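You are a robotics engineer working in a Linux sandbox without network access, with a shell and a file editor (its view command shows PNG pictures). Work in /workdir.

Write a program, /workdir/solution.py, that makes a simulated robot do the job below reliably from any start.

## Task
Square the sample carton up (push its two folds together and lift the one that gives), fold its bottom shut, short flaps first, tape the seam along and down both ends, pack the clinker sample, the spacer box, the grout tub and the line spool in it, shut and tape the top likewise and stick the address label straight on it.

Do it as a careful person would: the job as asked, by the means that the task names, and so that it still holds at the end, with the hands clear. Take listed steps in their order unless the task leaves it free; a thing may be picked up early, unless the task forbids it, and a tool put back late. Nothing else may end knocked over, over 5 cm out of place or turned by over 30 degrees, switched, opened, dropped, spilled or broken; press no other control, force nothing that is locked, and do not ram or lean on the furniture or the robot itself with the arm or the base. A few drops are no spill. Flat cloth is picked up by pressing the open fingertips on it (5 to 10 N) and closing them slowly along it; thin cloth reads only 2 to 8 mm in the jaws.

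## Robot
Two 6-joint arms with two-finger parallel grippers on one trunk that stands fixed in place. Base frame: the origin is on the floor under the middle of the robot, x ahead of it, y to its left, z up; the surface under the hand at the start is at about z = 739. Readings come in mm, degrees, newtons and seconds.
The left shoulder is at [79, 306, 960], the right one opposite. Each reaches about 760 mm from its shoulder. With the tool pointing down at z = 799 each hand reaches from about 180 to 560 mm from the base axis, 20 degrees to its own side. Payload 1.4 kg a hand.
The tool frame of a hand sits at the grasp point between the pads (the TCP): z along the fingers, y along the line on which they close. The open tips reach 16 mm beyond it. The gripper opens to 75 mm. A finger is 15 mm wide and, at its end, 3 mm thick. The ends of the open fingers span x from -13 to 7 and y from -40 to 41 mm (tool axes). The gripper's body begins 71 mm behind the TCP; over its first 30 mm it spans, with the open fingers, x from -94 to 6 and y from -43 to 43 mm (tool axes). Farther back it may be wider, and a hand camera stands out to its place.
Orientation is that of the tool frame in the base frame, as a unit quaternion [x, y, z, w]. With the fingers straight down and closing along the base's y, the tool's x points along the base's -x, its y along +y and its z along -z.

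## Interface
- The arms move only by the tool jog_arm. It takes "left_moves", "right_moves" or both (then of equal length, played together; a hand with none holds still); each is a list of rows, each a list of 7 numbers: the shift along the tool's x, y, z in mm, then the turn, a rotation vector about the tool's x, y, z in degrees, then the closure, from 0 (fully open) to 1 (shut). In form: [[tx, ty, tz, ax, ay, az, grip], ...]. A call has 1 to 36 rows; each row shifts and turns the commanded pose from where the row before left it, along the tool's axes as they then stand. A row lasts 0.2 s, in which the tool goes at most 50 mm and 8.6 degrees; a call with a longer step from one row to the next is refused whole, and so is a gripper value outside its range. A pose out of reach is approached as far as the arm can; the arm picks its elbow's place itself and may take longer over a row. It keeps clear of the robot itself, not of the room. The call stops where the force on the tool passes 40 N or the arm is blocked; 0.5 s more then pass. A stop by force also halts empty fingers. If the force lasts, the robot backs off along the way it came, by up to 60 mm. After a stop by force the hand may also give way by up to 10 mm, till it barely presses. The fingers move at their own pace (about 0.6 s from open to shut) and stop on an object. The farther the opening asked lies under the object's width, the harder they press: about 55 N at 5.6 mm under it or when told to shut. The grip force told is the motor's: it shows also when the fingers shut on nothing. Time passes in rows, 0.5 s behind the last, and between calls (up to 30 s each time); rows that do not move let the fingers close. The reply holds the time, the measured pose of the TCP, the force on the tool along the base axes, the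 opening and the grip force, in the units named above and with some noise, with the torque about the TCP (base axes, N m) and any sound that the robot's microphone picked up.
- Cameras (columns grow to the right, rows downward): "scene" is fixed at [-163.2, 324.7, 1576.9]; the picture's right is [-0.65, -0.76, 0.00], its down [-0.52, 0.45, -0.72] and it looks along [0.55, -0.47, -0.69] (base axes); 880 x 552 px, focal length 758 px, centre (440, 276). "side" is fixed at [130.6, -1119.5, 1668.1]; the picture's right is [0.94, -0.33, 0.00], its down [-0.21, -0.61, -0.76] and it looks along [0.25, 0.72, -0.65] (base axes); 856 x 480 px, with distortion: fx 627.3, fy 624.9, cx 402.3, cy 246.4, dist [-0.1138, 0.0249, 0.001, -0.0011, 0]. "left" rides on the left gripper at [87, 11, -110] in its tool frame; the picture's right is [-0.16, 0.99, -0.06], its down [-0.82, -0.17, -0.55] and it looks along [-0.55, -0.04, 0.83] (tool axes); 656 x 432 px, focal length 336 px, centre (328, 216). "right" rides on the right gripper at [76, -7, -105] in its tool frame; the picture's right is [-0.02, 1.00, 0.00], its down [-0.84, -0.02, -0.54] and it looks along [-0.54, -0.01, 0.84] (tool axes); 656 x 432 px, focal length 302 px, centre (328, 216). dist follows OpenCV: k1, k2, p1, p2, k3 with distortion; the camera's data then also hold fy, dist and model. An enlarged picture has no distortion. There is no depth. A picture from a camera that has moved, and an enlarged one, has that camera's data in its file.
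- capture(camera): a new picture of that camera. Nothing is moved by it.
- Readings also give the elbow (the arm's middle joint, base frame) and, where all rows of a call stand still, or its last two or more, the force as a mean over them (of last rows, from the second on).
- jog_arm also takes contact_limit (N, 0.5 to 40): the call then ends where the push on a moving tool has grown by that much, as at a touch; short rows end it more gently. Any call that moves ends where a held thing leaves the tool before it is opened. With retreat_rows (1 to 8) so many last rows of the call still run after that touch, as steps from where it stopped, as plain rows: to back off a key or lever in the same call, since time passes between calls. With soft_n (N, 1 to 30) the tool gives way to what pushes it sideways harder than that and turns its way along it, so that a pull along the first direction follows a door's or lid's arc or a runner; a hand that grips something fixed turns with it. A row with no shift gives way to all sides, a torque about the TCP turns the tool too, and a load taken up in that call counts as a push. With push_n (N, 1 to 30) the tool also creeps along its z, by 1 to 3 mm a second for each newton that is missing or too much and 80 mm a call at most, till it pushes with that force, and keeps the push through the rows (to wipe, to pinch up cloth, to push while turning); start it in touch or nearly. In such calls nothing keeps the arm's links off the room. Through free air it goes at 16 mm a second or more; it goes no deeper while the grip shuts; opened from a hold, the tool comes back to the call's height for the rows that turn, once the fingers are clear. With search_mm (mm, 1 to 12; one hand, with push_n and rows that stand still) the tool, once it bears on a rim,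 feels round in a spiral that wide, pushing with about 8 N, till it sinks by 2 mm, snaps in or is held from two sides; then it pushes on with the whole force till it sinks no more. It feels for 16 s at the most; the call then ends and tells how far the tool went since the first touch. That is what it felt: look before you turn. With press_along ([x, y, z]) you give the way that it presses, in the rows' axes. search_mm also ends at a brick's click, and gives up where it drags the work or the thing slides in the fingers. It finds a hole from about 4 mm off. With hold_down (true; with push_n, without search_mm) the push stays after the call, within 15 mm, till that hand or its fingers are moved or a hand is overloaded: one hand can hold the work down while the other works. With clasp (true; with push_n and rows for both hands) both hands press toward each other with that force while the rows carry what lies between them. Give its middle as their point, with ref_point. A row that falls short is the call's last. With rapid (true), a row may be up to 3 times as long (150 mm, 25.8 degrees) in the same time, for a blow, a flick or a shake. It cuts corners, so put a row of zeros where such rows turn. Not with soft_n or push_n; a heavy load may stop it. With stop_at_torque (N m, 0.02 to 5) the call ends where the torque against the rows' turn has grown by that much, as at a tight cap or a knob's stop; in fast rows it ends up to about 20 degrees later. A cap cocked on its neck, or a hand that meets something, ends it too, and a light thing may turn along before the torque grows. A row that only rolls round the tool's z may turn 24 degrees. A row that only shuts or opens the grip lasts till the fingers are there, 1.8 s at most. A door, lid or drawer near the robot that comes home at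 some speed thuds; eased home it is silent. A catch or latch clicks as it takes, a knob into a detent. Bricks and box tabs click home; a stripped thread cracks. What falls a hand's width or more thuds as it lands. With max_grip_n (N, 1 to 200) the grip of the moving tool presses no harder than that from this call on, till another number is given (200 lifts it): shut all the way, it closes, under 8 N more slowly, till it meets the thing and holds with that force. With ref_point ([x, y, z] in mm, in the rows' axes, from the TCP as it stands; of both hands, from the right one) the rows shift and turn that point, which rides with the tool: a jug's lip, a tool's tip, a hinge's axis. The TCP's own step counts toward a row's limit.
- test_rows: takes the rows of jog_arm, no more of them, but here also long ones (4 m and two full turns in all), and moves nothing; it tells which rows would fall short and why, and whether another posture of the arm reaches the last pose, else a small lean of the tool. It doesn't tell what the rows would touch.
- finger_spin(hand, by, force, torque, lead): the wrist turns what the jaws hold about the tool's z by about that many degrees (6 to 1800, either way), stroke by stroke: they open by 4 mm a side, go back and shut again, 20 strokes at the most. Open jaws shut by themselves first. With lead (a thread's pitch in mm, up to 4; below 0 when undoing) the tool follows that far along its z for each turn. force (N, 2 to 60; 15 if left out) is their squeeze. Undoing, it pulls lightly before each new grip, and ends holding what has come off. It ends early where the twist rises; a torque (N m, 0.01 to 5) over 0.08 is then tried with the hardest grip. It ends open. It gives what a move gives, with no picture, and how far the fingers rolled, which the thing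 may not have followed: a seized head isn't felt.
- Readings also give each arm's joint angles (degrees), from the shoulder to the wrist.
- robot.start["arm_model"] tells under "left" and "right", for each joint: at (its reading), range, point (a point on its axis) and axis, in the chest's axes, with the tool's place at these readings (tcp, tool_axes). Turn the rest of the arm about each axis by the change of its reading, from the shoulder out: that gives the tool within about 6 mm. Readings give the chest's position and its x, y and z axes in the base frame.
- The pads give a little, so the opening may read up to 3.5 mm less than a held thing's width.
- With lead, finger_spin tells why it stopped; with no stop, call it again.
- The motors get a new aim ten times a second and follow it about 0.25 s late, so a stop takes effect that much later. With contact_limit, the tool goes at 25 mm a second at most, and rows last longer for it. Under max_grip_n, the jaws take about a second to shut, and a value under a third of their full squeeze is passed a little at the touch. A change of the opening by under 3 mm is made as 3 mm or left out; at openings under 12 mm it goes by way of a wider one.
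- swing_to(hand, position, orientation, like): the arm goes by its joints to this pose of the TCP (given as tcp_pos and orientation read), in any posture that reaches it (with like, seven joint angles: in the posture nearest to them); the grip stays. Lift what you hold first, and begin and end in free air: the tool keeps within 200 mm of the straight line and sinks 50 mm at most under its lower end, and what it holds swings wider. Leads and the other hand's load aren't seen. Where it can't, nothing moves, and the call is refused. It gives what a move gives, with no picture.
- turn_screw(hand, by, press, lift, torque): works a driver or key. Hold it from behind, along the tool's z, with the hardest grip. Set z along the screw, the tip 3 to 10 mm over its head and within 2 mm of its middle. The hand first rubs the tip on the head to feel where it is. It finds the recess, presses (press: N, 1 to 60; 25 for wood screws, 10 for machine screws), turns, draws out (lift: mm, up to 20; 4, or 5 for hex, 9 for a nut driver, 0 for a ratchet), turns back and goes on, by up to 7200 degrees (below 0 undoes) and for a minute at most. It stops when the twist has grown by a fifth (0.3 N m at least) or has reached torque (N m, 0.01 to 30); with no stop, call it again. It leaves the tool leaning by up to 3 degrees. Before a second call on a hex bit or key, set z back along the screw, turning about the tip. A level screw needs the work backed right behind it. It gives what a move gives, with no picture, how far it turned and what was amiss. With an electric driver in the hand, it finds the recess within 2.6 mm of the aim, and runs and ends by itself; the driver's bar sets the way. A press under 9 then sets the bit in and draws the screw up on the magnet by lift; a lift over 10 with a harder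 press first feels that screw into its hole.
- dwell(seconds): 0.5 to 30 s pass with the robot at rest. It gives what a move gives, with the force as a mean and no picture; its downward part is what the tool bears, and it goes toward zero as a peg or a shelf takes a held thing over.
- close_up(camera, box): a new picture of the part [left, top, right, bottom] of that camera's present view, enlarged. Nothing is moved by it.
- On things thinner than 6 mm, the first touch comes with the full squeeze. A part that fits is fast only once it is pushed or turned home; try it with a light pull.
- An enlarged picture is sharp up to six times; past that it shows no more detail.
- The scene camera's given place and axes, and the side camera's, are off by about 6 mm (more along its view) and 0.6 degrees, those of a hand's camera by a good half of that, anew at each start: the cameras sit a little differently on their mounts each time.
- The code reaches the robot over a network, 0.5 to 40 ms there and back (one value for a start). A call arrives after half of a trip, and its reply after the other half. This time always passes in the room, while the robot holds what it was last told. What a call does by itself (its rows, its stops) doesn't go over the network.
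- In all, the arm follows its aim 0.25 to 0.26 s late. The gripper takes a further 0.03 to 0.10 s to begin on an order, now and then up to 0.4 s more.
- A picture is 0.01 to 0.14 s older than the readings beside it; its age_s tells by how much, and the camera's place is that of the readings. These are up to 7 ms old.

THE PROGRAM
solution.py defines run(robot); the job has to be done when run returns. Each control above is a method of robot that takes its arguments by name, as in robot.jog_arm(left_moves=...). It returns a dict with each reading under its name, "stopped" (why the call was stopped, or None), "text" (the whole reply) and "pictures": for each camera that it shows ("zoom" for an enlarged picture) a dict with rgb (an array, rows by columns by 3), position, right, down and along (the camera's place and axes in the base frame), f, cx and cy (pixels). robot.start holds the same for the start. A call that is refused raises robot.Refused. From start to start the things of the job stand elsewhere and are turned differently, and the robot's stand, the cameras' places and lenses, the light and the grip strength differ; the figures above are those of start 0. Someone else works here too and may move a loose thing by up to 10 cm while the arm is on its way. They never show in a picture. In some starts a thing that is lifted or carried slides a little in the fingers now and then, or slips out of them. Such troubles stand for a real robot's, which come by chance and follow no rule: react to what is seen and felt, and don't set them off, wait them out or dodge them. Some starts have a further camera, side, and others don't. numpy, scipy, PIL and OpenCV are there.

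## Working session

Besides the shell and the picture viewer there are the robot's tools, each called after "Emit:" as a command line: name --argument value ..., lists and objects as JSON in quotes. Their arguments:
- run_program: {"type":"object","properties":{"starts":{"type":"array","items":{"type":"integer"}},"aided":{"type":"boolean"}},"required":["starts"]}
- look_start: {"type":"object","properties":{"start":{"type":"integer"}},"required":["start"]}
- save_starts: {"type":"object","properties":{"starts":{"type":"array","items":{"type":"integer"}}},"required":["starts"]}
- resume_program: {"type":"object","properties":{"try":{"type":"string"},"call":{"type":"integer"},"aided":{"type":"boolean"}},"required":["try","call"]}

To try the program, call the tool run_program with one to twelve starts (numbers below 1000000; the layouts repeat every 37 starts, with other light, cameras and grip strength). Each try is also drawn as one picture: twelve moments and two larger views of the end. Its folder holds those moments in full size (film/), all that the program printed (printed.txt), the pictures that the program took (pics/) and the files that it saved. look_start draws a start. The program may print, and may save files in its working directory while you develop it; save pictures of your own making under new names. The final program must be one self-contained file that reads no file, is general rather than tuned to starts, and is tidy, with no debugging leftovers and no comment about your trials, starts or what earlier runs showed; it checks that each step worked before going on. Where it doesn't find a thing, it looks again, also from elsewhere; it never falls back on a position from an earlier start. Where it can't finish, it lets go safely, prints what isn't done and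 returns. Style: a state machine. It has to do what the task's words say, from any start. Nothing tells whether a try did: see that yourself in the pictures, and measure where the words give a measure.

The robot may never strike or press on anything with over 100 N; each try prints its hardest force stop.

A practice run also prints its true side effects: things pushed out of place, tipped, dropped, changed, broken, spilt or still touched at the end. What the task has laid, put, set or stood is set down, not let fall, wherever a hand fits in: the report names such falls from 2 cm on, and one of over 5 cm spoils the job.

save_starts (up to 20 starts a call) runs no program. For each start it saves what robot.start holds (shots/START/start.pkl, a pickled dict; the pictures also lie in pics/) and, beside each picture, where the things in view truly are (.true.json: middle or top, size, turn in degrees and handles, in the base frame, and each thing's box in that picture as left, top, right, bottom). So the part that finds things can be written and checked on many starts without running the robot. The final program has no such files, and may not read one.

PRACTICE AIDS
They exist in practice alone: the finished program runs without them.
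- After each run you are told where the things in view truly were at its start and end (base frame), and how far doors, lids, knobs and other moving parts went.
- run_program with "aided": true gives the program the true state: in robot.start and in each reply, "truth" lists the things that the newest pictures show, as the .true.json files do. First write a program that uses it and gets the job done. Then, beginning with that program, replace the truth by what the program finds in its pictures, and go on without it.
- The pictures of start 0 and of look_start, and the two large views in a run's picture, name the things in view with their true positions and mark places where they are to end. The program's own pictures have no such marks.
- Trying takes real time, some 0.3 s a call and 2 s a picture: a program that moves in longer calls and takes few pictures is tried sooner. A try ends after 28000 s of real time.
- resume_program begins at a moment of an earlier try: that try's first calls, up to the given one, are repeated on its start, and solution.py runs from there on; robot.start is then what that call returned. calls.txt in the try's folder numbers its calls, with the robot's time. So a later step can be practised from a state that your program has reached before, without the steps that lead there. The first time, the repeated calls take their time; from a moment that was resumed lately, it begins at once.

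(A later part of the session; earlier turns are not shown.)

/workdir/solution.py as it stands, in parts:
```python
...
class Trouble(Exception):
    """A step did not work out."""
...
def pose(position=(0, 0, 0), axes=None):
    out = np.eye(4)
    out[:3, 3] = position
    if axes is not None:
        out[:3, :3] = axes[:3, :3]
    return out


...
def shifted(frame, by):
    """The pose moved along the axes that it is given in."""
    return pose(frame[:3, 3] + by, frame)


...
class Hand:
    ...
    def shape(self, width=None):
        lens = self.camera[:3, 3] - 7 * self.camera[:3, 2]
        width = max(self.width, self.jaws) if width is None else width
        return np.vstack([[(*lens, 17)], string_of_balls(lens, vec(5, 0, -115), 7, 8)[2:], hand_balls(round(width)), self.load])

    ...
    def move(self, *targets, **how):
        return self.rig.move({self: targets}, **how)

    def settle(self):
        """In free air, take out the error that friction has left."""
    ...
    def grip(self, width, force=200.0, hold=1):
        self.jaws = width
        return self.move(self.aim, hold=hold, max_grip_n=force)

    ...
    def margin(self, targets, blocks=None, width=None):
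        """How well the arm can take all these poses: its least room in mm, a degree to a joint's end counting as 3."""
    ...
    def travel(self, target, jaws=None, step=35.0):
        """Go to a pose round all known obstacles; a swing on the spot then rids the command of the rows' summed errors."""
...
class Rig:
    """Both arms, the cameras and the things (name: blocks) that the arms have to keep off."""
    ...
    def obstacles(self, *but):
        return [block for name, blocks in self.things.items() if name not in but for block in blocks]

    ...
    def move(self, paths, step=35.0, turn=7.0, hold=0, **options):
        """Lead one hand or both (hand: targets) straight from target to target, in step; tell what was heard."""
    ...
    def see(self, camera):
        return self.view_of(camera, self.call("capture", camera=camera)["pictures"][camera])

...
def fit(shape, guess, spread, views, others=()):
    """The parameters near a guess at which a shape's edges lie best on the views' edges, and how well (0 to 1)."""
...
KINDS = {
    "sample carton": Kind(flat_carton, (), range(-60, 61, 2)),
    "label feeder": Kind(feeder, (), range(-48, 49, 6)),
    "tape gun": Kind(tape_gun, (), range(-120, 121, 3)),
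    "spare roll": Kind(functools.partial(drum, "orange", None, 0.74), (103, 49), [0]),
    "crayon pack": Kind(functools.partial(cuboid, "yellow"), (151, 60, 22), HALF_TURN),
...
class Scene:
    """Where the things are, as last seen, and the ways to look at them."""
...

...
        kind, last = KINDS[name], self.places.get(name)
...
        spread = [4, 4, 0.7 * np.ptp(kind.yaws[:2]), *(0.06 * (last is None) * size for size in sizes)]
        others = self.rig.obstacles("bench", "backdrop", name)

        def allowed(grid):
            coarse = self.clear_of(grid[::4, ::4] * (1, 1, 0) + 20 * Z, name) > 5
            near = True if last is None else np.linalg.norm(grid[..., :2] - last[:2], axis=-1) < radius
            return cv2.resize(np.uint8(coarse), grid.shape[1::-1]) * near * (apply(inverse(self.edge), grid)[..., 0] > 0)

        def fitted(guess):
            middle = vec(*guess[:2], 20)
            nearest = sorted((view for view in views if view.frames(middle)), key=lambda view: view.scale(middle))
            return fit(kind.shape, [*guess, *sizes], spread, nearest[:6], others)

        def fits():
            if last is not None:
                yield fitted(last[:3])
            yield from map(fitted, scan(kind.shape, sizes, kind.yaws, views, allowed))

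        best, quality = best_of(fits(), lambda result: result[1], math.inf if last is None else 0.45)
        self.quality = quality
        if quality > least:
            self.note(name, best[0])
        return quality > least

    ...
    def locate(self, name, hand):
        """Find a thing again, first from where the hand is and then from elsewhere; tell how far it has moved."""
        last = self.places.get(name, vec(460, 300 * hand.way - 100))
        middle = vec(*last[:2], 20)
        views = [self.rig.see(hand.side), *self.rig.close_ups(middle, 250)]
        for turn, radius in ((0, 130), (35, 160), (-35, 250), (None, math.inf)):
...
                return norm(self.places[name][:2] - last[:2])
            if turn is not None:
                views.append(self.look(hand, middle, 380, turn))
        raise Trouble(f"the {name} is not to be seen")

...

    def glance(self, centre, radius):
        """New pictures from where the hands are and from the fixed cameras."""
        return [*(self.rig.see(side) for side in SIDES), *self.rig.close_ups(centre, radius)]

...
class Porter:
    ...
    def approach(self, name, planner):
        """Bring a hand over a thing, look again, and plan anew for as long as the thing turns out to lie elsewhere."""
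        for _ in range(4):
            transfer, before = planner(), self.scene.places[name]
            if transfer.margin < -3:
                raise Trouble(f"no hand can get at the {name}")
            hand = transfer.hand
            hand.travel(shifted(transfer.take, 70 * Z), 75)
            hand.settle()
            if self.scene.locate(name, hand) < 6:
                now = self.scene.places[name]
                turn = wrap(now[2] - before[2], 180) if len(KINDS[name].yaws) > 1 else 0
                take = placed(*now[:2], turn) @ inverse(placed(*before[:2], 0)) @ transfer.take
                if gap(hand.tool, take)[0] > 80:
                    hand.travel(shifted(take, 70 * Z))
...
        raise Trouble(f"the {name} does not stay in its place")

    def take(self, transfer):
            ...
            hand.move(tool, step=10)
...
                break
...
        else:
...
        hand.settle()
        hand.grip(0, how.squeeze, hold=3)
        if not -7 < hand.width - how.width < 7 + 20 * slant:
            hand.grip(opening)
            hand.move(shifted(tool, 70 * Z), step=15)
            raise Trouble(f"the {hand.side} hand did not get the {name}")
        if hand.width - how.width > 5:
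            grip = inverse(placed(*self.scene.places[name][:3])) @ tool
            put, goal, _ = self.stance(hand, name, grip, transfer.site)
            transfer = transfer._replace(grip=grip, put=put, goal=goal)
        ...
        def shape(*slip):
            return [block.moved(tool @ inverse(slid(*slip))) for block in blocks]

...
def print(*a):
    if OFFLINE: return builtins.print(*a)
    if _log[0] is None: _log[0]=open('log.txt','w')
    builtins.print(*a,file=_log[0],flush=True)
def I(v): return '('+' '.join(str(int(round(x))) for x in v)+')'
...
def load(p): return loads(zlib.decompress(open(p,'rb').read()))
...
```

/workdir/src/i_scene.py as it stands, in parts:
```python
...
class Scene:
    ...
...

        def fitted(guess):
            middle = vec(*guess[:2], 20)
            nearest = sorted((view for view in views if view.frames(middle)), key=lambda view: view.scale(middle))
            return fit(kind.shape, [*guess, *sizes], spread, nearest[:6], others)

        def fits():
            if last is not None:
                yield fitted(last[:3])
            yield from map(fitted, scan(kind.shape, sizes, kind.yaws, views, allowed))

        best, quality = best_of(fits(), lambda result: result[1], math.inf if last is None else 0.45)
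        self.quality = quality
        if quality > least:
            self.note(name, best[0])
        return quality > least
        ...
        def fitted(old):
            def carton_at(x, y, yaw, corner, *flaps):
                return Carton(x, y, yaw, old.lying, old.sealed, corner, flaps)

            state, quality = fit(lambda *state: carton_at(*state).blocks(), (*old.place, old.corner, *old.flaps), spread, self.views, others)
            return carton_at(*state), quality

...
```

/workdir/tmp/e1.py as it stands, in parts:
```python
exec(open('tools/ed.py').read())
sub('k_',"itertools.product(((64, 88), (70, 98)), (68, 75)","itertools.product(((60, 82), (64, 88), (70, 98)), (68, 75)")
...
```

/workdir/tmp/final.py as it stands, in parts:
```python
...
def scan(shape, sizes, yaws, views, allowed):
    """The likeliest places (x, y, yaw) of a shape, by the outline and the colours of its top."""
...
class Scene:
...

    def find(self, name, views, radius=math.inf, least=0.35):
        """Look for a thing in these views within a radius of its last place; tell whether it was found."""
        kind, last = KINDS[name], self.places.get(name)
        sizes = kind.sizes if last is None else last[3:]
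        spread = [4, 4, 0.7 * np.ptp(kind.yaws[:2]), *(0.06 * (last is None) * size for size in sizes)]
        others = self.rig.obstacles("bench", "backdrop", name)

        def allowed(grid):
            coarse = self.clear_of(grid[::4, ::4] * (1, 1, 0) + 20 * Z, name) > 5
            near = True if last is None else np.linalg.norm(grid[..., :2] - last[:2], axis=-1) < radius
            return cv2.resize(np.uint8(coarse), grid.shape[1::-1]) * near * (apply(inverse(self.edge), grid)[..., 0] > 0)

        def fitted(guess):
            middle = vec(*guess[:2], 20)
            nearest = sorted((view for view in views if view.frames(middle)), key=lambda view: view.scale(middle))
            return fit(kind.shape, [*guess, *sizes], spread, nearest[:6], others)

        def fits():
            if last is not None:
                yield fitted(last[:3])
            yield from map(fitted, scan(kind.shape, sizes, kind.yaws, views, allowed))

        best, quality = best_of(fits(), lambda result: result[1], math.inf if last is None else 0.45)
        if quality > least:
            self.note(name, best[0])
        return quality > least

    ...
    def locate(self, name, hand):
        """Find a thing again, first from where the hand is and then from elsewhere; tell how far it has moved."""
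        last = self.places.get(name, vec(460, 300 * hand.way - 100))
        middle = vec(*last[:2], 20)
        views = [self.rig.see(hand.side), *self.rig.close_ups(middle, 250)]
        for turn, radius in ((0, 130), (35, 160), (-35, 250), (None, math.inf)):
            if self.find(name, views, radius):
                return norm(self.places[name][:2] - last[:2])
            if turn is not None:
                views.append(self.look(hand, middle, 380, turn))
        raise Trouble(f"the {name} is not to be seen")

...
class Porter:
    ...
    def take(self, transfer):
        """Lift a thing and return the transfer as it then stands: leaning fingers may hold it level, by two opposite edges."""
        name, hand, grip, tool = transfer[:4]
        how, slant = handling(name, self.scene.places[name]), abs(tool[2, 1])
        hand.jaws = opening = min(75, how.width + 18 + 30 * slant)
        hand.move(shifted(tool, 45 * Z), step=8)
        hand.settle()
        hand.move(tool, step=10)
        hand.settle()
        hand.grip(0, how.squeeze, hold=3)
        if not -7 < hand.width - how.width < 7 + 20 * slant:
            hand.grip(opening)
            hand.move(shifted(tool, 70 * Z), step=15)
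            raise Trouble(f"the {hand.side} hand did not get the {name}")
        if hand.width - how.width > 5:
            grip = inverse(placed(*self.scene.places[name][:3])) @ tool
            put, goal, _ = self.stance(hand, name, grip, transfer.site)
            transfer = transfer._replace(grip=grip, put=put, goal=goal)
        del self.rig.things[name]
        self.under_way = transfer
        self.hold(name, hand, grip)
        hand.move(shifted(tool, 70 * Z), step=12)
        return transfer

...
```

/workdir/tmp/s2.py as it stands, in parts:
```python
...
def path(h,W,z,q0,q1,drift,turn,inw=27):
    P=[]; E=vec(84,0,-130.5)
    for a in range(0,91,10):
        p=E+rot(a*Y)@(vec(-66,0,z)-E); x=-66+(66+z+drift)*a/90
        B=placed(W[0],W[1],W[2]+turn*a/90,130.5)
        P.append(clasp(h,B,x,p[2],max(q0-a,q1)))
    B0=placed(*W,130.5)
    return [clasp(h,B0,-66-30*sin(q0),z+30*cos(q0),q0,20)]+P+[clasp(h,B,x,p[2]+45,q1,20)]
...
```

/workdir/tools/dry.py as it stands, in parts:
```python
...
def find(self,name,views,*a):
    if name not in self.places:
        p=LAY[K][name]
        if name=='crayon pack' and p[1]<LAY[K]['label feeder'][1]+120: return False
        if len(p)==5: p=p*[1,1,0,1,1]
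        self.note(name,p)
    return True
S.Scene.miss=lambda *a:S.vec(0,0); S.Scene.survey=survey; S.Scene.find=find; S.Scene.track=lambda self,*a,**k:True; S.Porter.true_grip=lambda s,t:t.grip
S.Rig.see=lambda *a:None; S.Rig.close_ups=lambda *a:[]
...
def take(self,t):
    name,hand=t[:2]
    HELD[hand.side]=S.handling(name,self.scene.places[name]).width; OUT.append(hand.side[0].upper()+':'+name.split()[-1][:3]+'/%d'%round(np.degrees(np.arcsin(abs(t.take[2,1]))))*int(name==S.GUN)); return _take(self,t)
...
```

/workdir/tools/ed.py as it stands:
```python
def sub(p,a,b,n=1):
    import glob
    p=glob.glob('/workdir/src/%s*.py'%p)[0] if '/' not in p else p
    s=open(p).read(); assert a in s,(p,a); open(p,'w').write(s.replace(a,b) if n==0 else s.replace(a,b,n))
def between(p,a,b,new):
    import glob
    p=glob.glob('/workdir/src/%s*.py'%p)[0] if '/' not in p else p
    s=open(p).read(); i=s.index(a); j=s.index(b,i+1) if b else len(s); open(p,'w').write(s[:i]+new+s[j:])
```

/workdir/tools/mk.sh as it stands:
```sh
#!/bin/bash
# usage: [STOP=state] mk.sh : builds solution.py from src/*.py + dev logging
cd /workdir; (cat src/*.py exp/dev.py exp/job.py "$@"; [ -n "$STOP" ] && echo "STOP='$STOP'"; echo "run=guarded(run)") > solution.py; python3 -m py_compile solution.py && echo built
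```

View /workdir/tmp/m.jpg

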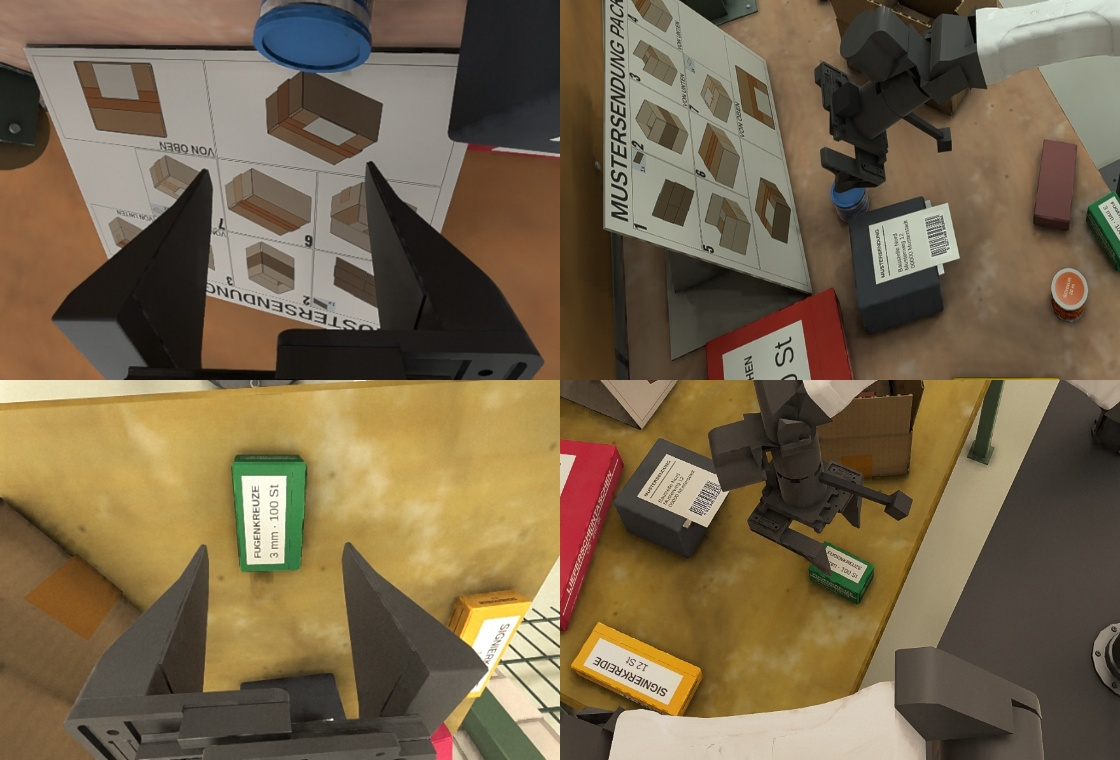

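```bash
cd /workdir && cat > tmp/e2.py <<'EOF'
exec(open('tools/ed.py').read())
between('j_p','''        hand.jaws = opening = min(75''','''        hand.grip(0, how.squeeze''','''        others = self.rig.obstacles("bench", "backdrop", name)
        openings = {play: min(75, how.width + 2 * play + 30 * slant) for play in (12, 9, 6)}
        hand.jaws = opening = openings[max(openings, key=lambda play: min(play, hand.margin([tool], others, openings[play])))]
        for aside in (0, 7, -7):
            tool = transfer.take @ pose(aside * Y)
            hand.move(shifted(tool, 45 * Z), step=8)
            hand.settle()
            hand.move(tool, step=10)
            print('  down', aside, I(hand.tool[:3, 3] - tool[:3, 3]), 'open %.0f' % (opening - how.width))
            if hand.tool[2, 3] < tool[2, 3] + 8:
                break
            hand.move(shifted(tool, 60 * Z), step=15)
        else:
            raise Trouble(f"the {hand.side} hand does not get down round the {name}")
        hand.settle()
''')
sub('j_p','''                    hand.travel(shifted(take, 70 * Z))
                return transfer._replace(take=take)''','''                    hand.travel(shifted(take, 70 * Z))
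                return transfer._replace(take=take @ pose(self.scene.miss(name, hand) @ take[:2, 1] * Y))''')
sub('i_','''    def glance(self''','''    def miss(self, name, hand):
        """How far (x, y) a thing seems off its place to a hand's camera, which shares the arm's errors with the fingers."""
        place = self.places[name]
        spot, quality = fit(lambda x, y: KINDS[name].shape(x, y, *place[2:]), place[:2], (4, 4), [self.rig.see(hand.side)],
                            self.rig.obstacles("bench", "backdrop", name))
        print('  miss', name, hand.side, I((spot - place[:2]) @ hand.tool[:2, :2]), 'q%.2f' % quality)
        return (spot - place[:2]) * (quality > 0.45)

    def glance(self''')
sub('i_','''    def find(self, name, views, radius=math.inf, least=0.35):
        """Look for a thing in these views within a radius of its last place; tell whether it was found."""
        kind, last = KINDS[name], self.places.get(name)
        sizes = kind.sizes if last is None else last[3:]
''','''    def find(self, name, views, radius=math.inf, least=0.35, tipped=False):
        """Look for a thing, or for a box tipped on its side, within a radius of its last place; tell whether it was found."""
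        kind, last = KINDS[name], self.places.get(name)
        sizes = kind.sizes if last is None else last[[3, 5, 4]] if tipped else last[3:]
''')
sub('i_','''            if self.find(name, views, radius):
''','''            if self.find(name, views, radius) or (turn and len(last) == 6 and self.find(name, views, radius, 0.42, True)):
''')
EOF
python3 tmp/e2.py; tools/mk.sh; grep -n "S.Scene.survey=survey" tools/dry.py; sed -i 's/^S.Scene.survey=survey;/S.Scene.miss=lambda *a:S.vec(0,0); S.Scene.survey=survey;/' tools/dry.py
cat > tmp/t1.py <<'EOF'
import sys; sys.path[:0]=['/workdir','/workdir/tools']
import solution as S, glob, types, numpy as np
for f in sorted(glob.glob('runs/096_start236/f2*.pkl'))+sorted(glob.glob('runs/09[1-5]_*/f*.pkl')):
    D=S.load(f)
    if len(D['places'].get(D['name'],()))!=6: continue
    out=[]
    for tipped in (False,True):
        rig=S.Rig.__new__(S.Rig); rig.things=dict(D['things']); sc=S.Scene(rig); sc.places=dict(D['places']); sc.edge=D['edge']
        ok=S.Scene.find.__wrapped__(sc,D['name'],D['views'],160,0.0,tipped); out.append((S.I(sc.places[D['name']]),round(sc.quality,2)))
    print(f,D['name'],len(D['views']),out)
EOF
python3 tmp/t1.py
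```

```text
built
18:S.Scene.survey=survey; S.Scene.find=find; S.Scene.track=lambda self,*a,**k:True; S.Porter.true_grip=lambda s,t:t.grip
runs/096_start236/f22.pkl spacer box 3 [('(363 -38 -3 79 47 33)', np.float32(0.34)), ('(364 -39 -3 79 33 47)', np.float32(0.58))]
runs/096_start236/f23.pkl spacer box 4 [('(363 -39 -3 79 47 33)', np.float32(0.3)), ('(364 -39 177 79 33 47)', np.float32(0.6))]
runs/096_start236/f24.pkl spacer box 5 [('(367 -37 168 79 47 33)', np.float32(0.27)), ('(364 -40 -3 79 33 47)', np.float32(0.57))]
runs/096_start236/f25.pkl spacer box 6 [('(364 -46 -1 79 47 33)', np.float32(0.31)), ('(364 -40 -3 79 33 47)', np.float32(0.61))]
runs/096_start236/f28.pkl spacer box 3 [('(363 -38 -3 79 47 33)', np.float32(0.34)), ('(338 -62 86 79 33 47)', np.float32(0.33))]
runs/096_start236/f29.pkl spacer box 4 [('(363 -38 -3 79 47 33)', np.float32(0.29)), ('(364 -39 176 79 33 47)', np.float32(0.58))]
```

```bash
cd /workdir && cat > tmp/e3.py <<'EOF'
exec(open('tools/ed.py').read())
sub('i_','''least=0.35, tipped=False):
        """Look for a thing, or for a box tipped on its side, within a radius of its last place; tell whether it was found."""''','''least=0.35):
        """Look for a thing within a radius of its last place, for a box also on its side; tell whether it was found."""''')
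sub('i_',"last[[3, 5, 4]] if tipped else last[3:]","last[3:]")
sub('i_'," or (turn and len(last) == 6 and self.find(name, views, radius, 0.42, True)):",":")
sub('i_','''        def fitted(guess):
            middle''','''        def fitted(guess, sizes=sizes):
            middle''')
sub('i_','''            yield from map(fitted, scan(kind.shape, sizes, kind.yaws, views, allowed))
''','''            yield from map(fitted, scan(kind.shape, sizes, kind.yaws, views, allowed))
            if last is not None and len(sizes) == 3:
                for guess in scan(kind.shape, sizes[[0, 2, 1]], kind.yaws, views, allowed):
                    place, match = fitted(guess, sizes[[0, 2, 1]])
                    yield place, match - 0.08
''')
EOF
python3 tmp/e3.py; tools/mk.sh; sed -i 's/for tipped in (False,True):/for tipped in (False,):/; s/160,0.0,tipped)/160,0.0)/' tmp/t1.py; python3 tmp/t1.py
(timeout 3000 python3 -u tools/dry.py $(seq 37 76) > tmp/dry.txt 2>&1 &) ; sleep 240; cat tmp/dry.txt | cut -c1-220
```

```text
built
runs/096_start236/f22.pkl spacer box 3 [('(364 -39 -3 79 33 47)', np.float32(0.5))]
runs/096_start236/f23.pkl spacer box 4 [('(364 -39 177 79 33 47)', np.float32(0.52))]
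runs/096_start236/f24.pkl spacer box 5 [('(364 -40 -3 79 33 47)', np.float32(0.49))]
runs/096_start236/f25.pkl spacer box 6 [('(364 -40 -3 79 33 47)', np.float32(0.53))]
runs/096_start236/f28.pkl spacer box 3 [('(363 -38 -3 79 47 33)', np.float32(0.34))]
runs/096_start236/f29.pkl spacer box 4 [('(364 -39 176 79 33 47)', np.float32(0.5))]
37{space(-11 -42)} n530 51s W0 (51 23 -23) L:box sq 0/35/-24 0/16/-24 R:gun/20 R:gun/0 R:tub R:spo [4] R:sam [3] R:box R:gun/0 R:gun/5
38 n574 39s W1 sq 0/35/12 0/16/-36 R:gun/0 R:gun/0 R:gun/0 R:tub L:spo R:spo L:sam [1] R:sam L:box [3] R:box R:gun/0 R:gun/0
39{tape (-43 -34)} n502 39s W0 (-19 -14 -16) sq 0/35/0 0/16/-36 R:gun/10 R:tub [1] R:spo [4] R:sam L:box [1] R:box R:gun/10
40 n567 46s W0 (-12 29 8) [2] L:box sq 0/35/-48 0/16/0 R:gun/0 R:gun/0 R:tub L:spo [7] R:spo L:sam [4] R:sam [4] R:box R:gun/0 R:gun/0
41{clink(31 -15)} n568 51s W0 (60 -20 12) R:gun/0 sq 0/35/0 0/16/-12 R:gun/0 L:tub R:tub L:spo R:spo [4] R:sam L:box [5] R:box R:gun/0 R:gun/0
42 n550 52s W0 (-1 -41 0) R:box (-1 -21 10) sq 0/35/-24 0/16/0 R:gun/0 R:gun/0 R:tub [6] R:spo [4] R:sam L:box [1] R:box R:gun/0 R:gun/0
43{sampl(-36 -13)} n552 61s W2 sq 0/35/0 0/16/-36 R:tub R:gun/0 sq 0/35/0 0/16/-12 R:gun/0 R:gun/0 R:tub [5] R:spo [4] R:sam L:box [3] R:box R:gun/0 R:gun/0
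44 n557 48s W0 sq 0/35/0 0/16/-12 L:sam R:gun/25 R:gun/0 R:tub L:spo [6] R:spo L:sam [1] R:sam [0] R:box R:gun/0 R:gun/0
45 n509 44s W0 sq 0/35/-48 0/16/-12 L:tub R:gun/0 R:tub [1] R:spo L:sam [4] R:sam [1] R:box R:gun/0
```

```bash
cd /workdir; pgrep -f dry.py | wc -l; wc -l tmp/dry.txt; grep -E 'FAIL|Error|Trace' tmp/dry.txt | cut -c1-330; tail -2 solution.py
```

```text
7
20 tmp/dry.txt
    fresh(job); job.rig.see('scene'); builtins.print('  push f%.0f W%.1f x%.0f'%(norm(job.right.force[:2]),oracle(TRUTH)[1],excess),file=_tr[0],flush=True)
run=guarded(run)
```

Emit:
run_program --starts '[229,236,239,242,245,246,247,248,249,250,251,252]'

```text
start 229: the program ran to its end; ended at 1938 s after 1397 calls; force stops 0; side effects: none; picture: runs/097_start229/film.png
truly, at the start (base frame, mm): sample carton middle [446.0, -208.0, 750.0], turned -85.0 degrees; clinker sample middle [425.0, -16.0, 761.0], turned 24.0 degrees; sample carton inside top [402.0, -211.0, 832.0], turned -85.0 degrees; spacer box middle [412.0, 145.0, 766.0], turned -28.0 degrees; grout tub middle [379.0, 54.0, 769.0], turned 20.0 degrees; line spool middle [340.0, 284.0, 765.0], turned 153.0 degrees; address label middle [592.0, 49.0, 823.0], turned -83.0 degrees; sample carton left bottom flap middle [357.0, -185.0, 757.0], turned to 0.0 degrees (shut 90.0, open 0.0); sample carton front bottom flap middle [355.0, -215.0, 750.0], turned to 0.0 degrees (shut 90.0, open 0.0); sample carton left wall middle [444.0, -178.0, 757.0], turned to 2.0 degrees (shut 90.0, open 0.0); sample carton back bottom flap middle [368.0, -374.0, 760.0], turned to 0.0 degrees (shut 90.0, open 0.0); sample carton right bottom flap middle [374.0, -404.0, 753.0], turned to -0.0 degrees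 (shut 90.0, open 0.0); sample carton back wall middle [459.0, -367.0, 760.0], turned to 178.0 degrees (shut 90.0, open 0.0); sample carton left top flap middle [531.0, -171.0, 757.0], turned to 0.0 degrees (shut 90.0, open 0.0); sample carton front top flap middle [537.0, -200.0, 750.0], turned to 0.0 degrees (shut 90.0, open 0.0); sample carton right wall middle [461.0, -397.0, 753.0], turned to 2.0 degrees (shut 90.0, open 0.0)
truly, at the end (base frame, mm): sample carton middle [526.0, -207.0, 801.0], turned -57.0 degrees; clinker sample middle [421.0, -248.0, 768.0], turned 121.0 degrees; sample carton inside top [458.0, -251.0, 756.0], turned -57.0 degrees; spacer box middle [493.0, -238.0, 773.0], turned -57.0 degrees; grout tub middle [487.0, -320.0, 776.0], turned -9.0 degrees; line spool middle [455.0, -168.0, 773.0], turned -161.0 degrees; address label middle [420.0, -272.0, 854.0], turned -148.0 degrees; sample carton back wall middle [385.0, -290.0, 801.0], turned to 87.8 degrees (shut 90.0, open 0.0); sample carton back top flap middle [419.0, -268.0, 851.0], turned to 90.2 degrees (shut 90.0, open 0.0); crayon pack middle [528.0, 286.0, 759.0], turned 39.0 degrees; sample carton right top flap middle [496.0, -308.0, 848.0], turned to 89.9 degrees (shut 90.0, open 0.0); sample carton back bottom flap middle [419.0, -268.0, 750.0], turned to 90.0 degrees (shut 90.0, open 0.0); sample carton right wall middle [516.0, -343.0, 801.0], turned to 92.2 degrees (shut 90.0, open 0.0); sample carton left top flap middle [416.0, -190.0, 848.0], turned to 89.9 degrees (shut 90.0, open 0.0); sample carton right bottom flap middle [496.0, -308.0, 754.0], turned to 89.7 degrees (shut 90.0, open 0.0); sample carton front top flap middle [492.0, -229.0, 851.0], turned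 to 90.2 degrees (shut 90.0, open 0.0)
truly, parts that move: sample carton left bottom flap turns from 90 (shut) to 0 (open) degrees: 0 at the start, -2.3 to 126.7 on the way, 89.7 at the end; sample carton front bottom flap turns from 90 (shut) to 0 (open) degrees: 0 at the start, -21.6 to 90.3 on the way, 90 at the end; sample carton left wall turns from 90 (shut) to 0 (open) degrees: 2 at the start, 2 to 135 on the way, 92.2 at the end; sample carton back bottom flap turns from 90 (shut) to 0 (open) degrees: 0 at the start, -20.9 to 90.3 on the way, 90 at the end; sample carton right bottom flap turns from 90 (shut) to 0 (open) degrees: -0 at the start, -0 to 125 on the way, 89.7 at the end; sample carton back wall turns from 90 (shut) to 0 (open) degrees: 178 at the start, 45 to 178 on the way, 87.8 at the end; sample carton left top flap turns from 90 (shut) to 0 (open) degrees: 0 at the start, -2.1 to 120.3 on the way, 89.9 at the end; sample carton front top flap turns from 90 (shut) to 0 (open) degrees: 0 at the start, -20.7 to 90.3 on the way, 90.2 at the end

start 236: the program ran to its end; ended at 1986 s after 1453 calls; force stops 0; side effects: none; picture: runs/097_start236/film.png
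truly, at the start (base frame, mm): sample carton middle [432.0, -266.0, 742.0], turned -80.0 degrees; clinker sample middle [327.0, -41.0, 753.0], turned 177.0 degrees; sample carton inside top [388.0, -274.0, 823.0], turned -80.0 degrees; spacer box middle [397.0, 111.0, 756.0], turned -123.0 degrees; grout tub middle [464.0, 24.0, 758.0], turned 41.0 degrees; line spool middle [493.0, 159.0, 757.0], turned -103.0 degrees; address label middle [575.0, 39.0, 815.0], turned -86.0 degrees; sample carton left bottom flap middle [340.0, -252.0, 748.0], turned to 0.0 degrees (shut 90.0, open 0.0); sample carton front bottom flap middle [342.0, -282.0, 742.0], turned to 0.0 degrees (shut 90.0, open 0.0); sample carton left wall middle [426.0, -236.0, 748.0], turned to 2.0 degrees (shut 90.0, open 0.0); sample carton left top flap middle [512.0, -220.0, 748.0], turned to 0.0 degrees (shut 90.0, open 0.0); crayon pack middle [510.0, 259.0, 752.0], turned 5.0 degrees; sample carton front top flap middle [521.0, -249.0, 742.0], turned to 0.0 degrees (shut 90.0, open 0.0); sample carton back bottom flap middle [371.0, -440.0, 751.0], turned to 0.0 degrees (shut 90.0, open 0.0); sample carton back wall middle [461.0, -423.0, 751.0], turned to 178.0 degrees (shut 90.0, open 0.0); sample carton right bottom flap middle [380.0, -469.0, 744.0], turned to -0.0 degrees (shut 90.0, open 0.0)
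truly, at the end (base frame, mm): sample carton middle [527.0, -183.0, 792.0], turned -56.0 degrees; clinker sample middle [422.0, -220.0, 760.0], turned -56.0 degrees; sample carton inside top [460.0, -229.0, 748.0], turned -56.0 degrees; spacer box middle [492.0, -206.0, 763.0], turned -56.0 degrees; grout tub middle [487.0, -292.0, 765.0], turned -45.0 degrees; line spool middle [454.0, -146.0, 764.0], turned -25.0 degrees; address label middle [422.0, -247.0, 845.0], turned -147.0 degrees; sample carton back wall middle [389.0, -270.0, 792.0], turned to 88.2 degrees (shut 90.0, open 0.0); sample carton back top flap middle [423.0, -247.0, 843.0], turned to 90.2 degrees (shut 90.0, open 0.0); crayon pack middle [510.0, 259.0, 752.0], turned 5.0 degrees; sample carton right top flap middle [499.0, -285.0, 839.0], turned to 89.9 degrees (shut 90.0, open 0.0); sample carton back bottom flap middle [423.0, -247.0, 742.0], turned to 90.0 degrees (shut 90.0, open 0.0); sample carton right wall middle [521.0, -319.0, 792.0], turned to 91.8 degrees (shut 90.0, open 0.0); sample carton left top flap middle [417.0, -168.0, 839.0], turned to 89.9 degrees (shut 90.0, open 0.0); red tape gun middle [514.0, -644.0, 769.0], turned -13.0 degrees; sample carton right bottom flap middle [499.0, -285.0, 745.0], turned to 89.7 degrees (shut 90.0, open 0.0)
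truly, parts that move: sample carton left bottom flap turns from 90 (shut) to 0 (open) degrees: 0 at the start, -0.5 to 127.9 on the way, 89.7 at the end; sample carton front bottom flap turns from 90 (shut) to 0 (open) degrees: 0 at the start, -21.7 to 90.3 on the way, 90 at the end; sample carton left wall turns from 90 (shut) to 0 (open) degrees: 2 at the start, 2 to 135 on the way, 91.8 at the end; sample carton left top flap turns from 90 (shut) to 0 (open) degrees: 0 at the start, -2.8 to 123.1 on the way, 89.9 at the end; sample carton front top flap turns from 90 (shut) to 0 (open) degrees: 0 at the start, -20.4 to 90.3 on the way, 90.2 at the end; sample carton back bottom flap turns from 90 (shut) to 0 (open) degrees: 0 at the start, -20.3 to 90.3 on the way, 90 at the end; sample carton back wall turns from 90 (shut) to 0 (open) degrees: 178 at the start, 45 to 178 on the way, 88.2 at the end; sample carton right bottom flap turns from 90 (shut) to 0 (open) degrees: -0 at the start, -1 to 126 on the way, 89.7 at the end

start 239: the program ran to its end; ended at 2136 s after 1618 calls; force stops 0; side effects: none; picture: runs/097_start239/film.png
truly, at the start (base frame, mm): sample carton middle [501.0, -99.0, 740.0], turned -116.0 degrees; clinker sample middle [404.0, 122.0, 751.0], turned -129.0 degrees; sample carton inside top [461.0, -80.0, 821.0], turned -116.0 degrees; spacer box middle [510.0, 90.0, 755.0], turned -7.0 degrees; grout tub middle [699.0, -13.0, 758.0], turned 57.0 degrees; line spool middle [474.0, 265.0, 755.0], turned -139.0 degrees; address label middle [645.0, 124.0, 813.0], turned -103.0 degrees; sample carton back bottom flap middle [348.0, -203.0, 749.0], turned to 0.0 degrees (shut 90.0, open 0.0); sample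 carton front bottom flap middle [419.0, -59.0, 740.0], turned to 0.0 degrees (shut 90.0, open 0.0); sample carton left bottom flap middle [435.0, -34.0, 746.0], turned to 0.0 degrees (shut 90.0, open 0.0); sample carton right bottom flap middle [339.0, -232.0, 742.0], turned to -0.0 degrees (shut 90.0, open 0.0); sample carton back wall middle [430.0, -243.0, 749.0], turned to 178.0 degrees (shut 90.0, open 0.0); sample carton left wall middle [514.0, -72.0, 746.0], turned to 2.0 degrees (shut 90.0, open 0.0); sample carton right wall middle [417.0, -270.0, 742.0], turned to 2.0 degrees (shut 90.0, open 0.0); sample carton back top flap middle [512.0, -283.0, 749.0], turned to 0.0 degrees (shut 90.0, open 0.0); sample carton front top flap middle [583.0, -140.0, 740.0], turned to 0.0 degrees (shut 90.0, open 0.0)
truly, at the end (base frame, mm): sample carton middle [555.0, -159.0, 790.0], turned -56.0 degrees; clinker sample middle [453.0, -202.0, 758.0], turned -59.0 degrees; sample carton inside top [488.0, -205.0, 746.0], turned -56.0 degrees; spacer box middle [524.0, -188.0, 762.0], turned -55.0 degrees; grout tub middle [514.0, -272.0, 765.0], turned 79.0 degrees; line spool middle [479.0, -121.0, 763.0], turned -1.0 degrees; address label middle [453.0, -222.0, 843.0], turned -146.0 degrees; red tape gun middle [479.0, -510.0, 767.0], turned 50.0 degrees; sample carton back wall middle [418.0, -248.0, 790.0], turned to 89.1 degrees (shut 90.0, open 0.0); sample carton back top flap middle [452.0, -226.0, 841.0], turned to 90.2 degrees (shut 90.0, open 0.0); crayon pack middle [614.0, 329.0, 748.0], turned -30.0 degrees; sample carton right top flap middle [527.0, -262.0, 837.0], turned to 89.9 degrees (shut 90.0, open 0.0); spare tape roll middle [505.0, -706.0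, 761.0], turned -94.0 degrees; sample carton back bottom flap middle [452.0, -226.0, 740.0], turned to 90.0 degrees (shut 90.0, open 0.0); sample carton right wall middle [549.0, -297.0, 790.0], turned to 90.9 degrees (shut 90.0, open 0.0); sample carton left top flap middle [446.0, -145.0, 837.0], turned to 89.9 degrees (shut 90.0, open 0.0)
truly, parts that move: sample carton back bottom flap turns from 90 (shut) to 0 (open) degrees: 0 at the start, -20.7 to 90.3 on the way, 90 at the end; sample carton front bottom flap turns from 90 (shut) to 0 (open) degrees: 0 at the start, -21.3 to 90.3 on the way, 90 at the end; sample carton left bottom flap turns from 90 (shut) to 0 (open) degrees: 0 at the start, 0 to 128 on the way, 89.7 at the end; sample carton right bottom flap turns from 90 (shut) to 0 (open) degrees: -0 at the start, -0 to 125.4 on the way, 89.7 at the end; sample carton back wall turns from 90 (shut) to 0 (open) degrees: 178 at the start, 45 to 178 on the way, 89.1 at the end; sample carton left wall turns from 90 (shut) to 0 (open) degrees: 2 at the start, 2 to 135 on the way, 90.9 at the end; sample carton right wall turns from 90 (shut) to 0 (open) degrees: 2 at the start, 2 to 135 on the way, 90.9 at the end; sample carton back top flap turns from 90 (shut) to 0 (open) degrees: 0 at the start, -21.2 to 90.3 on the way, 90.2 at the end

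start 242: the program ran to its end; ended at 1400 s after 1252 calls; force stops 0; side effects: none; picture: runs/097_start242/film.png
truly, at the start (base frame, mm): sample carton middle [494.0, -340.0, 737.0], turned -84.0 degrees; clinker sample middle [533.0, -98.0, 748.0], turned 117.0 degrees; sample carton inside top [450.0, -345.0, 819.0], turned -84.0 degrees; spacer box middle [458.0, 55.0, 753.0], turned 26.0 degrees; grout tub middle [445.0, -95.0, 756.0], turned -5.0 degrees; line spool middle [564.0, 17.0, 753.0], turned -73.0 degrees; address label middle [683.0, -12.0, 811.0], turned -97.0 degrees; sample carton left bottom flap middle [404.0, -319.0, 744.0], turned to 0.0 degrees (shut 90.0, open 0.0); sample carton front bottom flap middle [403.0, -349.0, 737.0], turned to 0.0 degrees (shut 90.0, open 0.0); sample carton left wall middle [491.0, -310.0, 744.0], turned to 2.0 degrees (shut 90.0, open 0.0); sample carton back bottom flap middle [419.0, -508.0, 747.0], turned to 0.0 degrees (shut 90.0, open 0.0); sample carton left top flap middle [578.0, -301.0, 744.0], turned to 0.0 degrees (shut 90.0, open 0.0); sample carton front top flap middle [585.0, -331.0, 737.0], turned to 0.0 degrees (shut 90.0, open 0.0); sample carton back wall middle [510.0, -499.0, 747.0], turned to 178.0 degrees (shut 90.0, open 0.0)
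truly, at the end (base frame, mm): sample carton middle [560.0, -161.0, 788.0], turned -54.0 degrees; clinker sample middle [529.0, 106.0, 748.0], turned 120.0 degrees; sample carton inside top [494.0, -209.0, 743.0], turned -54.0 degrees; spacer box middle [458.0, 55.0, 753.0], turned 26.0 degrees; grout tub middle [520.0, -270.0, 763.0], turned -86.0 degrees; line spool middle [479.0, -118.0, 760.0], turned 97.0 degrees; address label middle [683.0, -12.0, 811.0], turned -97.0 degrees; sample carton back top flap middle [420.0, -255.0, 879.0], turned to -7.8 degrees (shut 90.0, open 0.0); sample carton back wall middle [424.0, -251.0, 788.0], turned to 87.8 degrees (shut 90.0, open 0.0); red tape gun middle [506.0, -635.0, 765.0], turned 23.0 degrees; sample carton right top flap middle [558.0, -297.0, 875.0], turned to -0.0 degrees (shut 90.0, open 0.0); sample carton back bottom flap middle [457.0, -228.0, 737.0], turned to 90.2 degrees (shut 90.0, open 0.0); sample carton right wall middle [558.0, -297.0, 788.0], turned to 92.2 degrees (shut 90.0, open 0.0); sample carton left top flap middle [427.0, -115.0, 875.0], turned to 0.0 degrees (shut 90.0, open 0.0); sample carton right bottom flap middle [535.0, -263.0, 741.0], turned to 89.9 degrees (shut 90.0, open 0.0)
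truly, parts that move: sample carton left bottom flap turns from 90 (shut) to 0 (open) degrees: 0 at the start, -0.5 to 127.8 on the way, 89.9 at the end; sample carton front bottom flap turns from 90 (shut) to 0 (open) degrees: 0 at the start, -21.5 to 90.3 on the way, 90.1 at the end; sample carton left wall turns from 90 (shut) to 0 (open) degrees: 2 at the start, 2 to 135 on the way, 92.2 at the end; sample carton back bottom flap turns from 90 (shut) to 0 (open) degrees: 0 at the start, -20.5 to 90.3 on the way, 90.2 at the end; sample carton left top flap turns from 90 (shut) to 0 (open) degrees: 0 at the start, 0 to 0 on the way, 0 at the end; sample carton front top flap turns from 90 (shut) to 0 (open) degrees: 0 at the start, -20.9 to 12.8 on the way, -8.4 at the end; sample carton back wall turns from 90 (shut) to 0 (open) degrees: 178 at the start, 45 to 178 on the way, 87.8 at the end; sample carton back top flap turns from 90 (shut) to 0 (open) degrees: 0 at the start, -20.6 to 1.4 on the way, -7.8 at the end

start 245: the program ran to its end; ended at 2050 s after 1543 calls; force stops 0; side effects: none; picture: runs/097_start245/film.png
truly, at the start (base frame, mm): sample carton middle [434.0, -96.0, 751.0], turned -84.0 degrees; clinker sample middle [366.0, 97.0, 761.0], turned 67.0 degrees; sample carton inside top [390.0, -100.0, 832.0], turned -84.0 degrees; spacer box middle [455.0, 182.0, 767.0], turned -148.0 degrees; grout tub middle [386.0, 288.0, 767.0], turned 45.0 degrees; line spool middle [625.0, 12.0, 767.0], turned -45.0 degrees; address label middle [585.0, 139.0, 824.0], turned -85.0 degrees; sample carton left bottom flap middle [344.0, -75.0, 757.0], turned to 0.0 degrees (shut 90.0, open 0.0); sample carton front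 bottom flap middle [343.0, -105.0, 751.0], turned to 0.0 degrees (shut 90.0, open 0.0); sample carton left wall middle [431.0, -66.0, 757.0], turned to 2.0 degrees (shut 90.0, open 0.0); sample carton back bottom flap middle [359.0, -264.0, 760.0], turned to 0.0 degrees (shut 90.0, open 0.0); sample carton right bottom flap middle [366.0, -294.0, 753.0], turned to -0.0 degrees (shut 90.0, open 0.0); sample carton back wall middle [450.0, -255.0, 760.0], turned to 178.0 degrees (shut 90.0, open 0.0); sample carton left top flap middle [518.0, -58.0, 757.0], turned to 0.0 degrees (shut 90.0, open 0.0); sample carton front top flap middle [525.0, -87.0, 751.0], turned to 0.0 degrees (shut 90.0, open 0.0); crayon pack middle [520.0, 355.0, 759.0], turned 13.0 degrees
truly, at the end (base frame, mm): sample carton middle [565.0, -152.0, 801.0], turned -53.0 degrees; clinker sample middle [462.0, -195.0, 768.0], turned 124.0 degrees; sample carton inside top [499.0, -201.0, 757.0], turned -53.0 degrees; spacer box middle [534.0, -183.0, 774.0], turned -53.0 degrees; grout tub middle [526.0, -261.0, 775.0], turned -39.0 degrees; line spool middle [492.0, -118.0, 774.0], turned 28.0 degrees; address label middle [463.0, -225.0, 854.0], turned -145.0 degrees; crayon pack middle [520.0, 355.0, 759.0], turned 13.0 degrees; red tape gun middle [523.0, -522.0, 778.0], turned 64.0 degrees; sample carton back wall middle [430.0, -245.0, 801.0], turned to 88.2 degrees (shut 90.0, open 0.0); sample carton back top flap middle [463.0, -221.0, 852.0], turned to 90.2 degrees (shut 90.0, open 0.0); sample carton right top flap middle [541.0, -255.0, 848.0], turned to 89.9 degrees (shut 90.0, open 0.0); sample carton back bottom flap middle [463.0, -221.0, 751.0], turned to 90.0 degrees (shut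 90.0, open 0.0); sample carton right wall middle [564.0, -289.0, 801.0], turned to 91.8 degrees (shut 90.0, open 0.0); sample carton left top flap middle [454.0, -142.0, 848.0], turned to 89.9 degrees (shut 90.0, open 0.0); spare tape roll middle [575.0, -691.0, 772.0], turned 95.0 degrees
truly, parts that move: sample carton left bottom flap turns from 90 (shut) to 0 (open) degrees: 0 at the start, -0.5 to 126.8 on the way, 89.7 at the end; sample carton front bottom flap turns from 90 (shut) to 0 (open) degrees: 0 at the start, -21.7 to 90.3 on the way, 90 at the end; sample carton left wall turns from 90 (shut) to 0 (open) degrees: 2 at the start, 2 to 135 on the way, 91.8 at the end; sample carton back bottom flap turns from 90 (shut) to 0 (open) degrees: 0 at the start, -20 to 90.3 on the way, 90 at the end; sample carton right bottom flap turns from 90 (shut) to 0 (open) degrees: -0 at the start, -0 to 124.9 on the way, 89.7 at the end; sample carton back wall turns from 90 (shut) to 0 (open) degrees: 178 at the start, 45 to 178 on the way, 88.2 at the end; sample carton left top flap turns from 90 (shut) to 0 (open) degrees: 0 at the start, -2.6 to 120.9 on the way, 89.9 at the end; sample carton front top flap turns from 90 (shut) to 0 (open) degrees: 0 at the start, -20.3 to 90.3 on the way, 90.2 at the end

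start 246: the program ran to its end; ended at 1046 s after 671 calls; force stops 0; side effects: none; picture: runs/097_start246/film.png
truly, at the start (base frame, mm): clinker sample middle [445.0, -102.0, 759.0], turned -145.0 degrees; sample carton inside top [441.0, -297.0, 831.0], turned -76.0 degrees; spacer box middle [577.0, -12.0, 764.0], turned -16.0 degrees; grout tub middle [637.0, 54.0, 767.0], turned 133.0 degrees; line spool middle [471.0, 38.0, 764.0], turned -10.0 degrees; address label middle [689.0, -52.0, 822.0], turned -90.0 degrees; sample carton left bottom flap middle [392.0, -279.0, 756.0], turned to 0.0 degrees (shut 90.0, open 0.0); sample carton front bottom flap middle [395.0, -309.0, 749.0], turned to 0.0 degrees (shut 90.0, open 0.0); sample carton left wall middle [476.0, -257.0, 756.0], turned to 2.0 degrees (shut 90.0, open 0.0); sample carton back bottom flap middle [434.0, -464.0, 758.0], turned to 0.0 degrees (shut 90.0, open 0.0); sample carton left top flap middle [561.0, -236.0, 756.0], turned to 0.0 degrees (shut 90.0, open 0.0); sample carton front top flap middle [572.0, -264.0, 749.0], turned to 0.0 degrees (shut 90.0, open 0.0); sample carton right bottom flap middle [446.0, -492.0, 752.0], turned to -0.0 degrees (shut 90.0, open 0.0); sample carton back wall middle [523.0, -441.0, 758.0], turned to 178.0 degrees (shut 90.0, open 0.0); sample carton right wall middle [530.0, -471.0, 752.0], turned to 2.0 degrees (shut 90.0, open 0.0); sample carton back top flap middle [611.0, -419.0, 758.0], turned to 0.0 degrees (shut 90.0, open 0.0)
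truly, at the end (base frame, mm): sample carton middle [421.0, -238.0, 879.0], turned -54.0 degrees; clinker sample middle [433.0, 128.0, 759.0], turned -120.0 degrees; sample carton inside top [487.0, -190.0, 923.0], turned -54.0 degrees; spacer box middle [577.0, -12.0, 764.0], turned -16.0 degrees; grout tub middle [637.0, 54.0, 767.0], turned 133.0 degrees; line spool middle [471.0, 38.0, 764.0], turned -10.0 degrees; address label middle [689.0, -52.0, 822.0], turned -90.0 degrees; sample carton front bottom flap middle [416.0, -242.0, 970.0], turned to -8.1 degrees (shut 90.0, open 0.0); sample carton front top flap middle [422.0, -238.0, 787.0], turned to 1.3 degrees (shut 90.0, open 0.0); sample carton right bottom flap middle [555.0, -283.0, 966.0], turned to -0.0 degrees (shut 90.0, open 0.0); sample carton right wall middle [555.0, -283.0, 879.0], turned to 87.5 degrees (shut 90.0, open 0.0); red tape gun middle [515.0, -703.0, 793.0], turned 7.0 degrees; sample carton right top flap middle [555.0, -283.0, 791.0], turned to 0.0 degrees (shut 90.0, open 0.0); sample carton left bottom flap middle [423.0, -102.0, 966.0], turned to 0.0 degrees (shut 90.0, open 0.0); sample carton left wall middle [423.0, -102.0, 879.0], turned to 87.5 degrees (shut 90.0, open 0.0)
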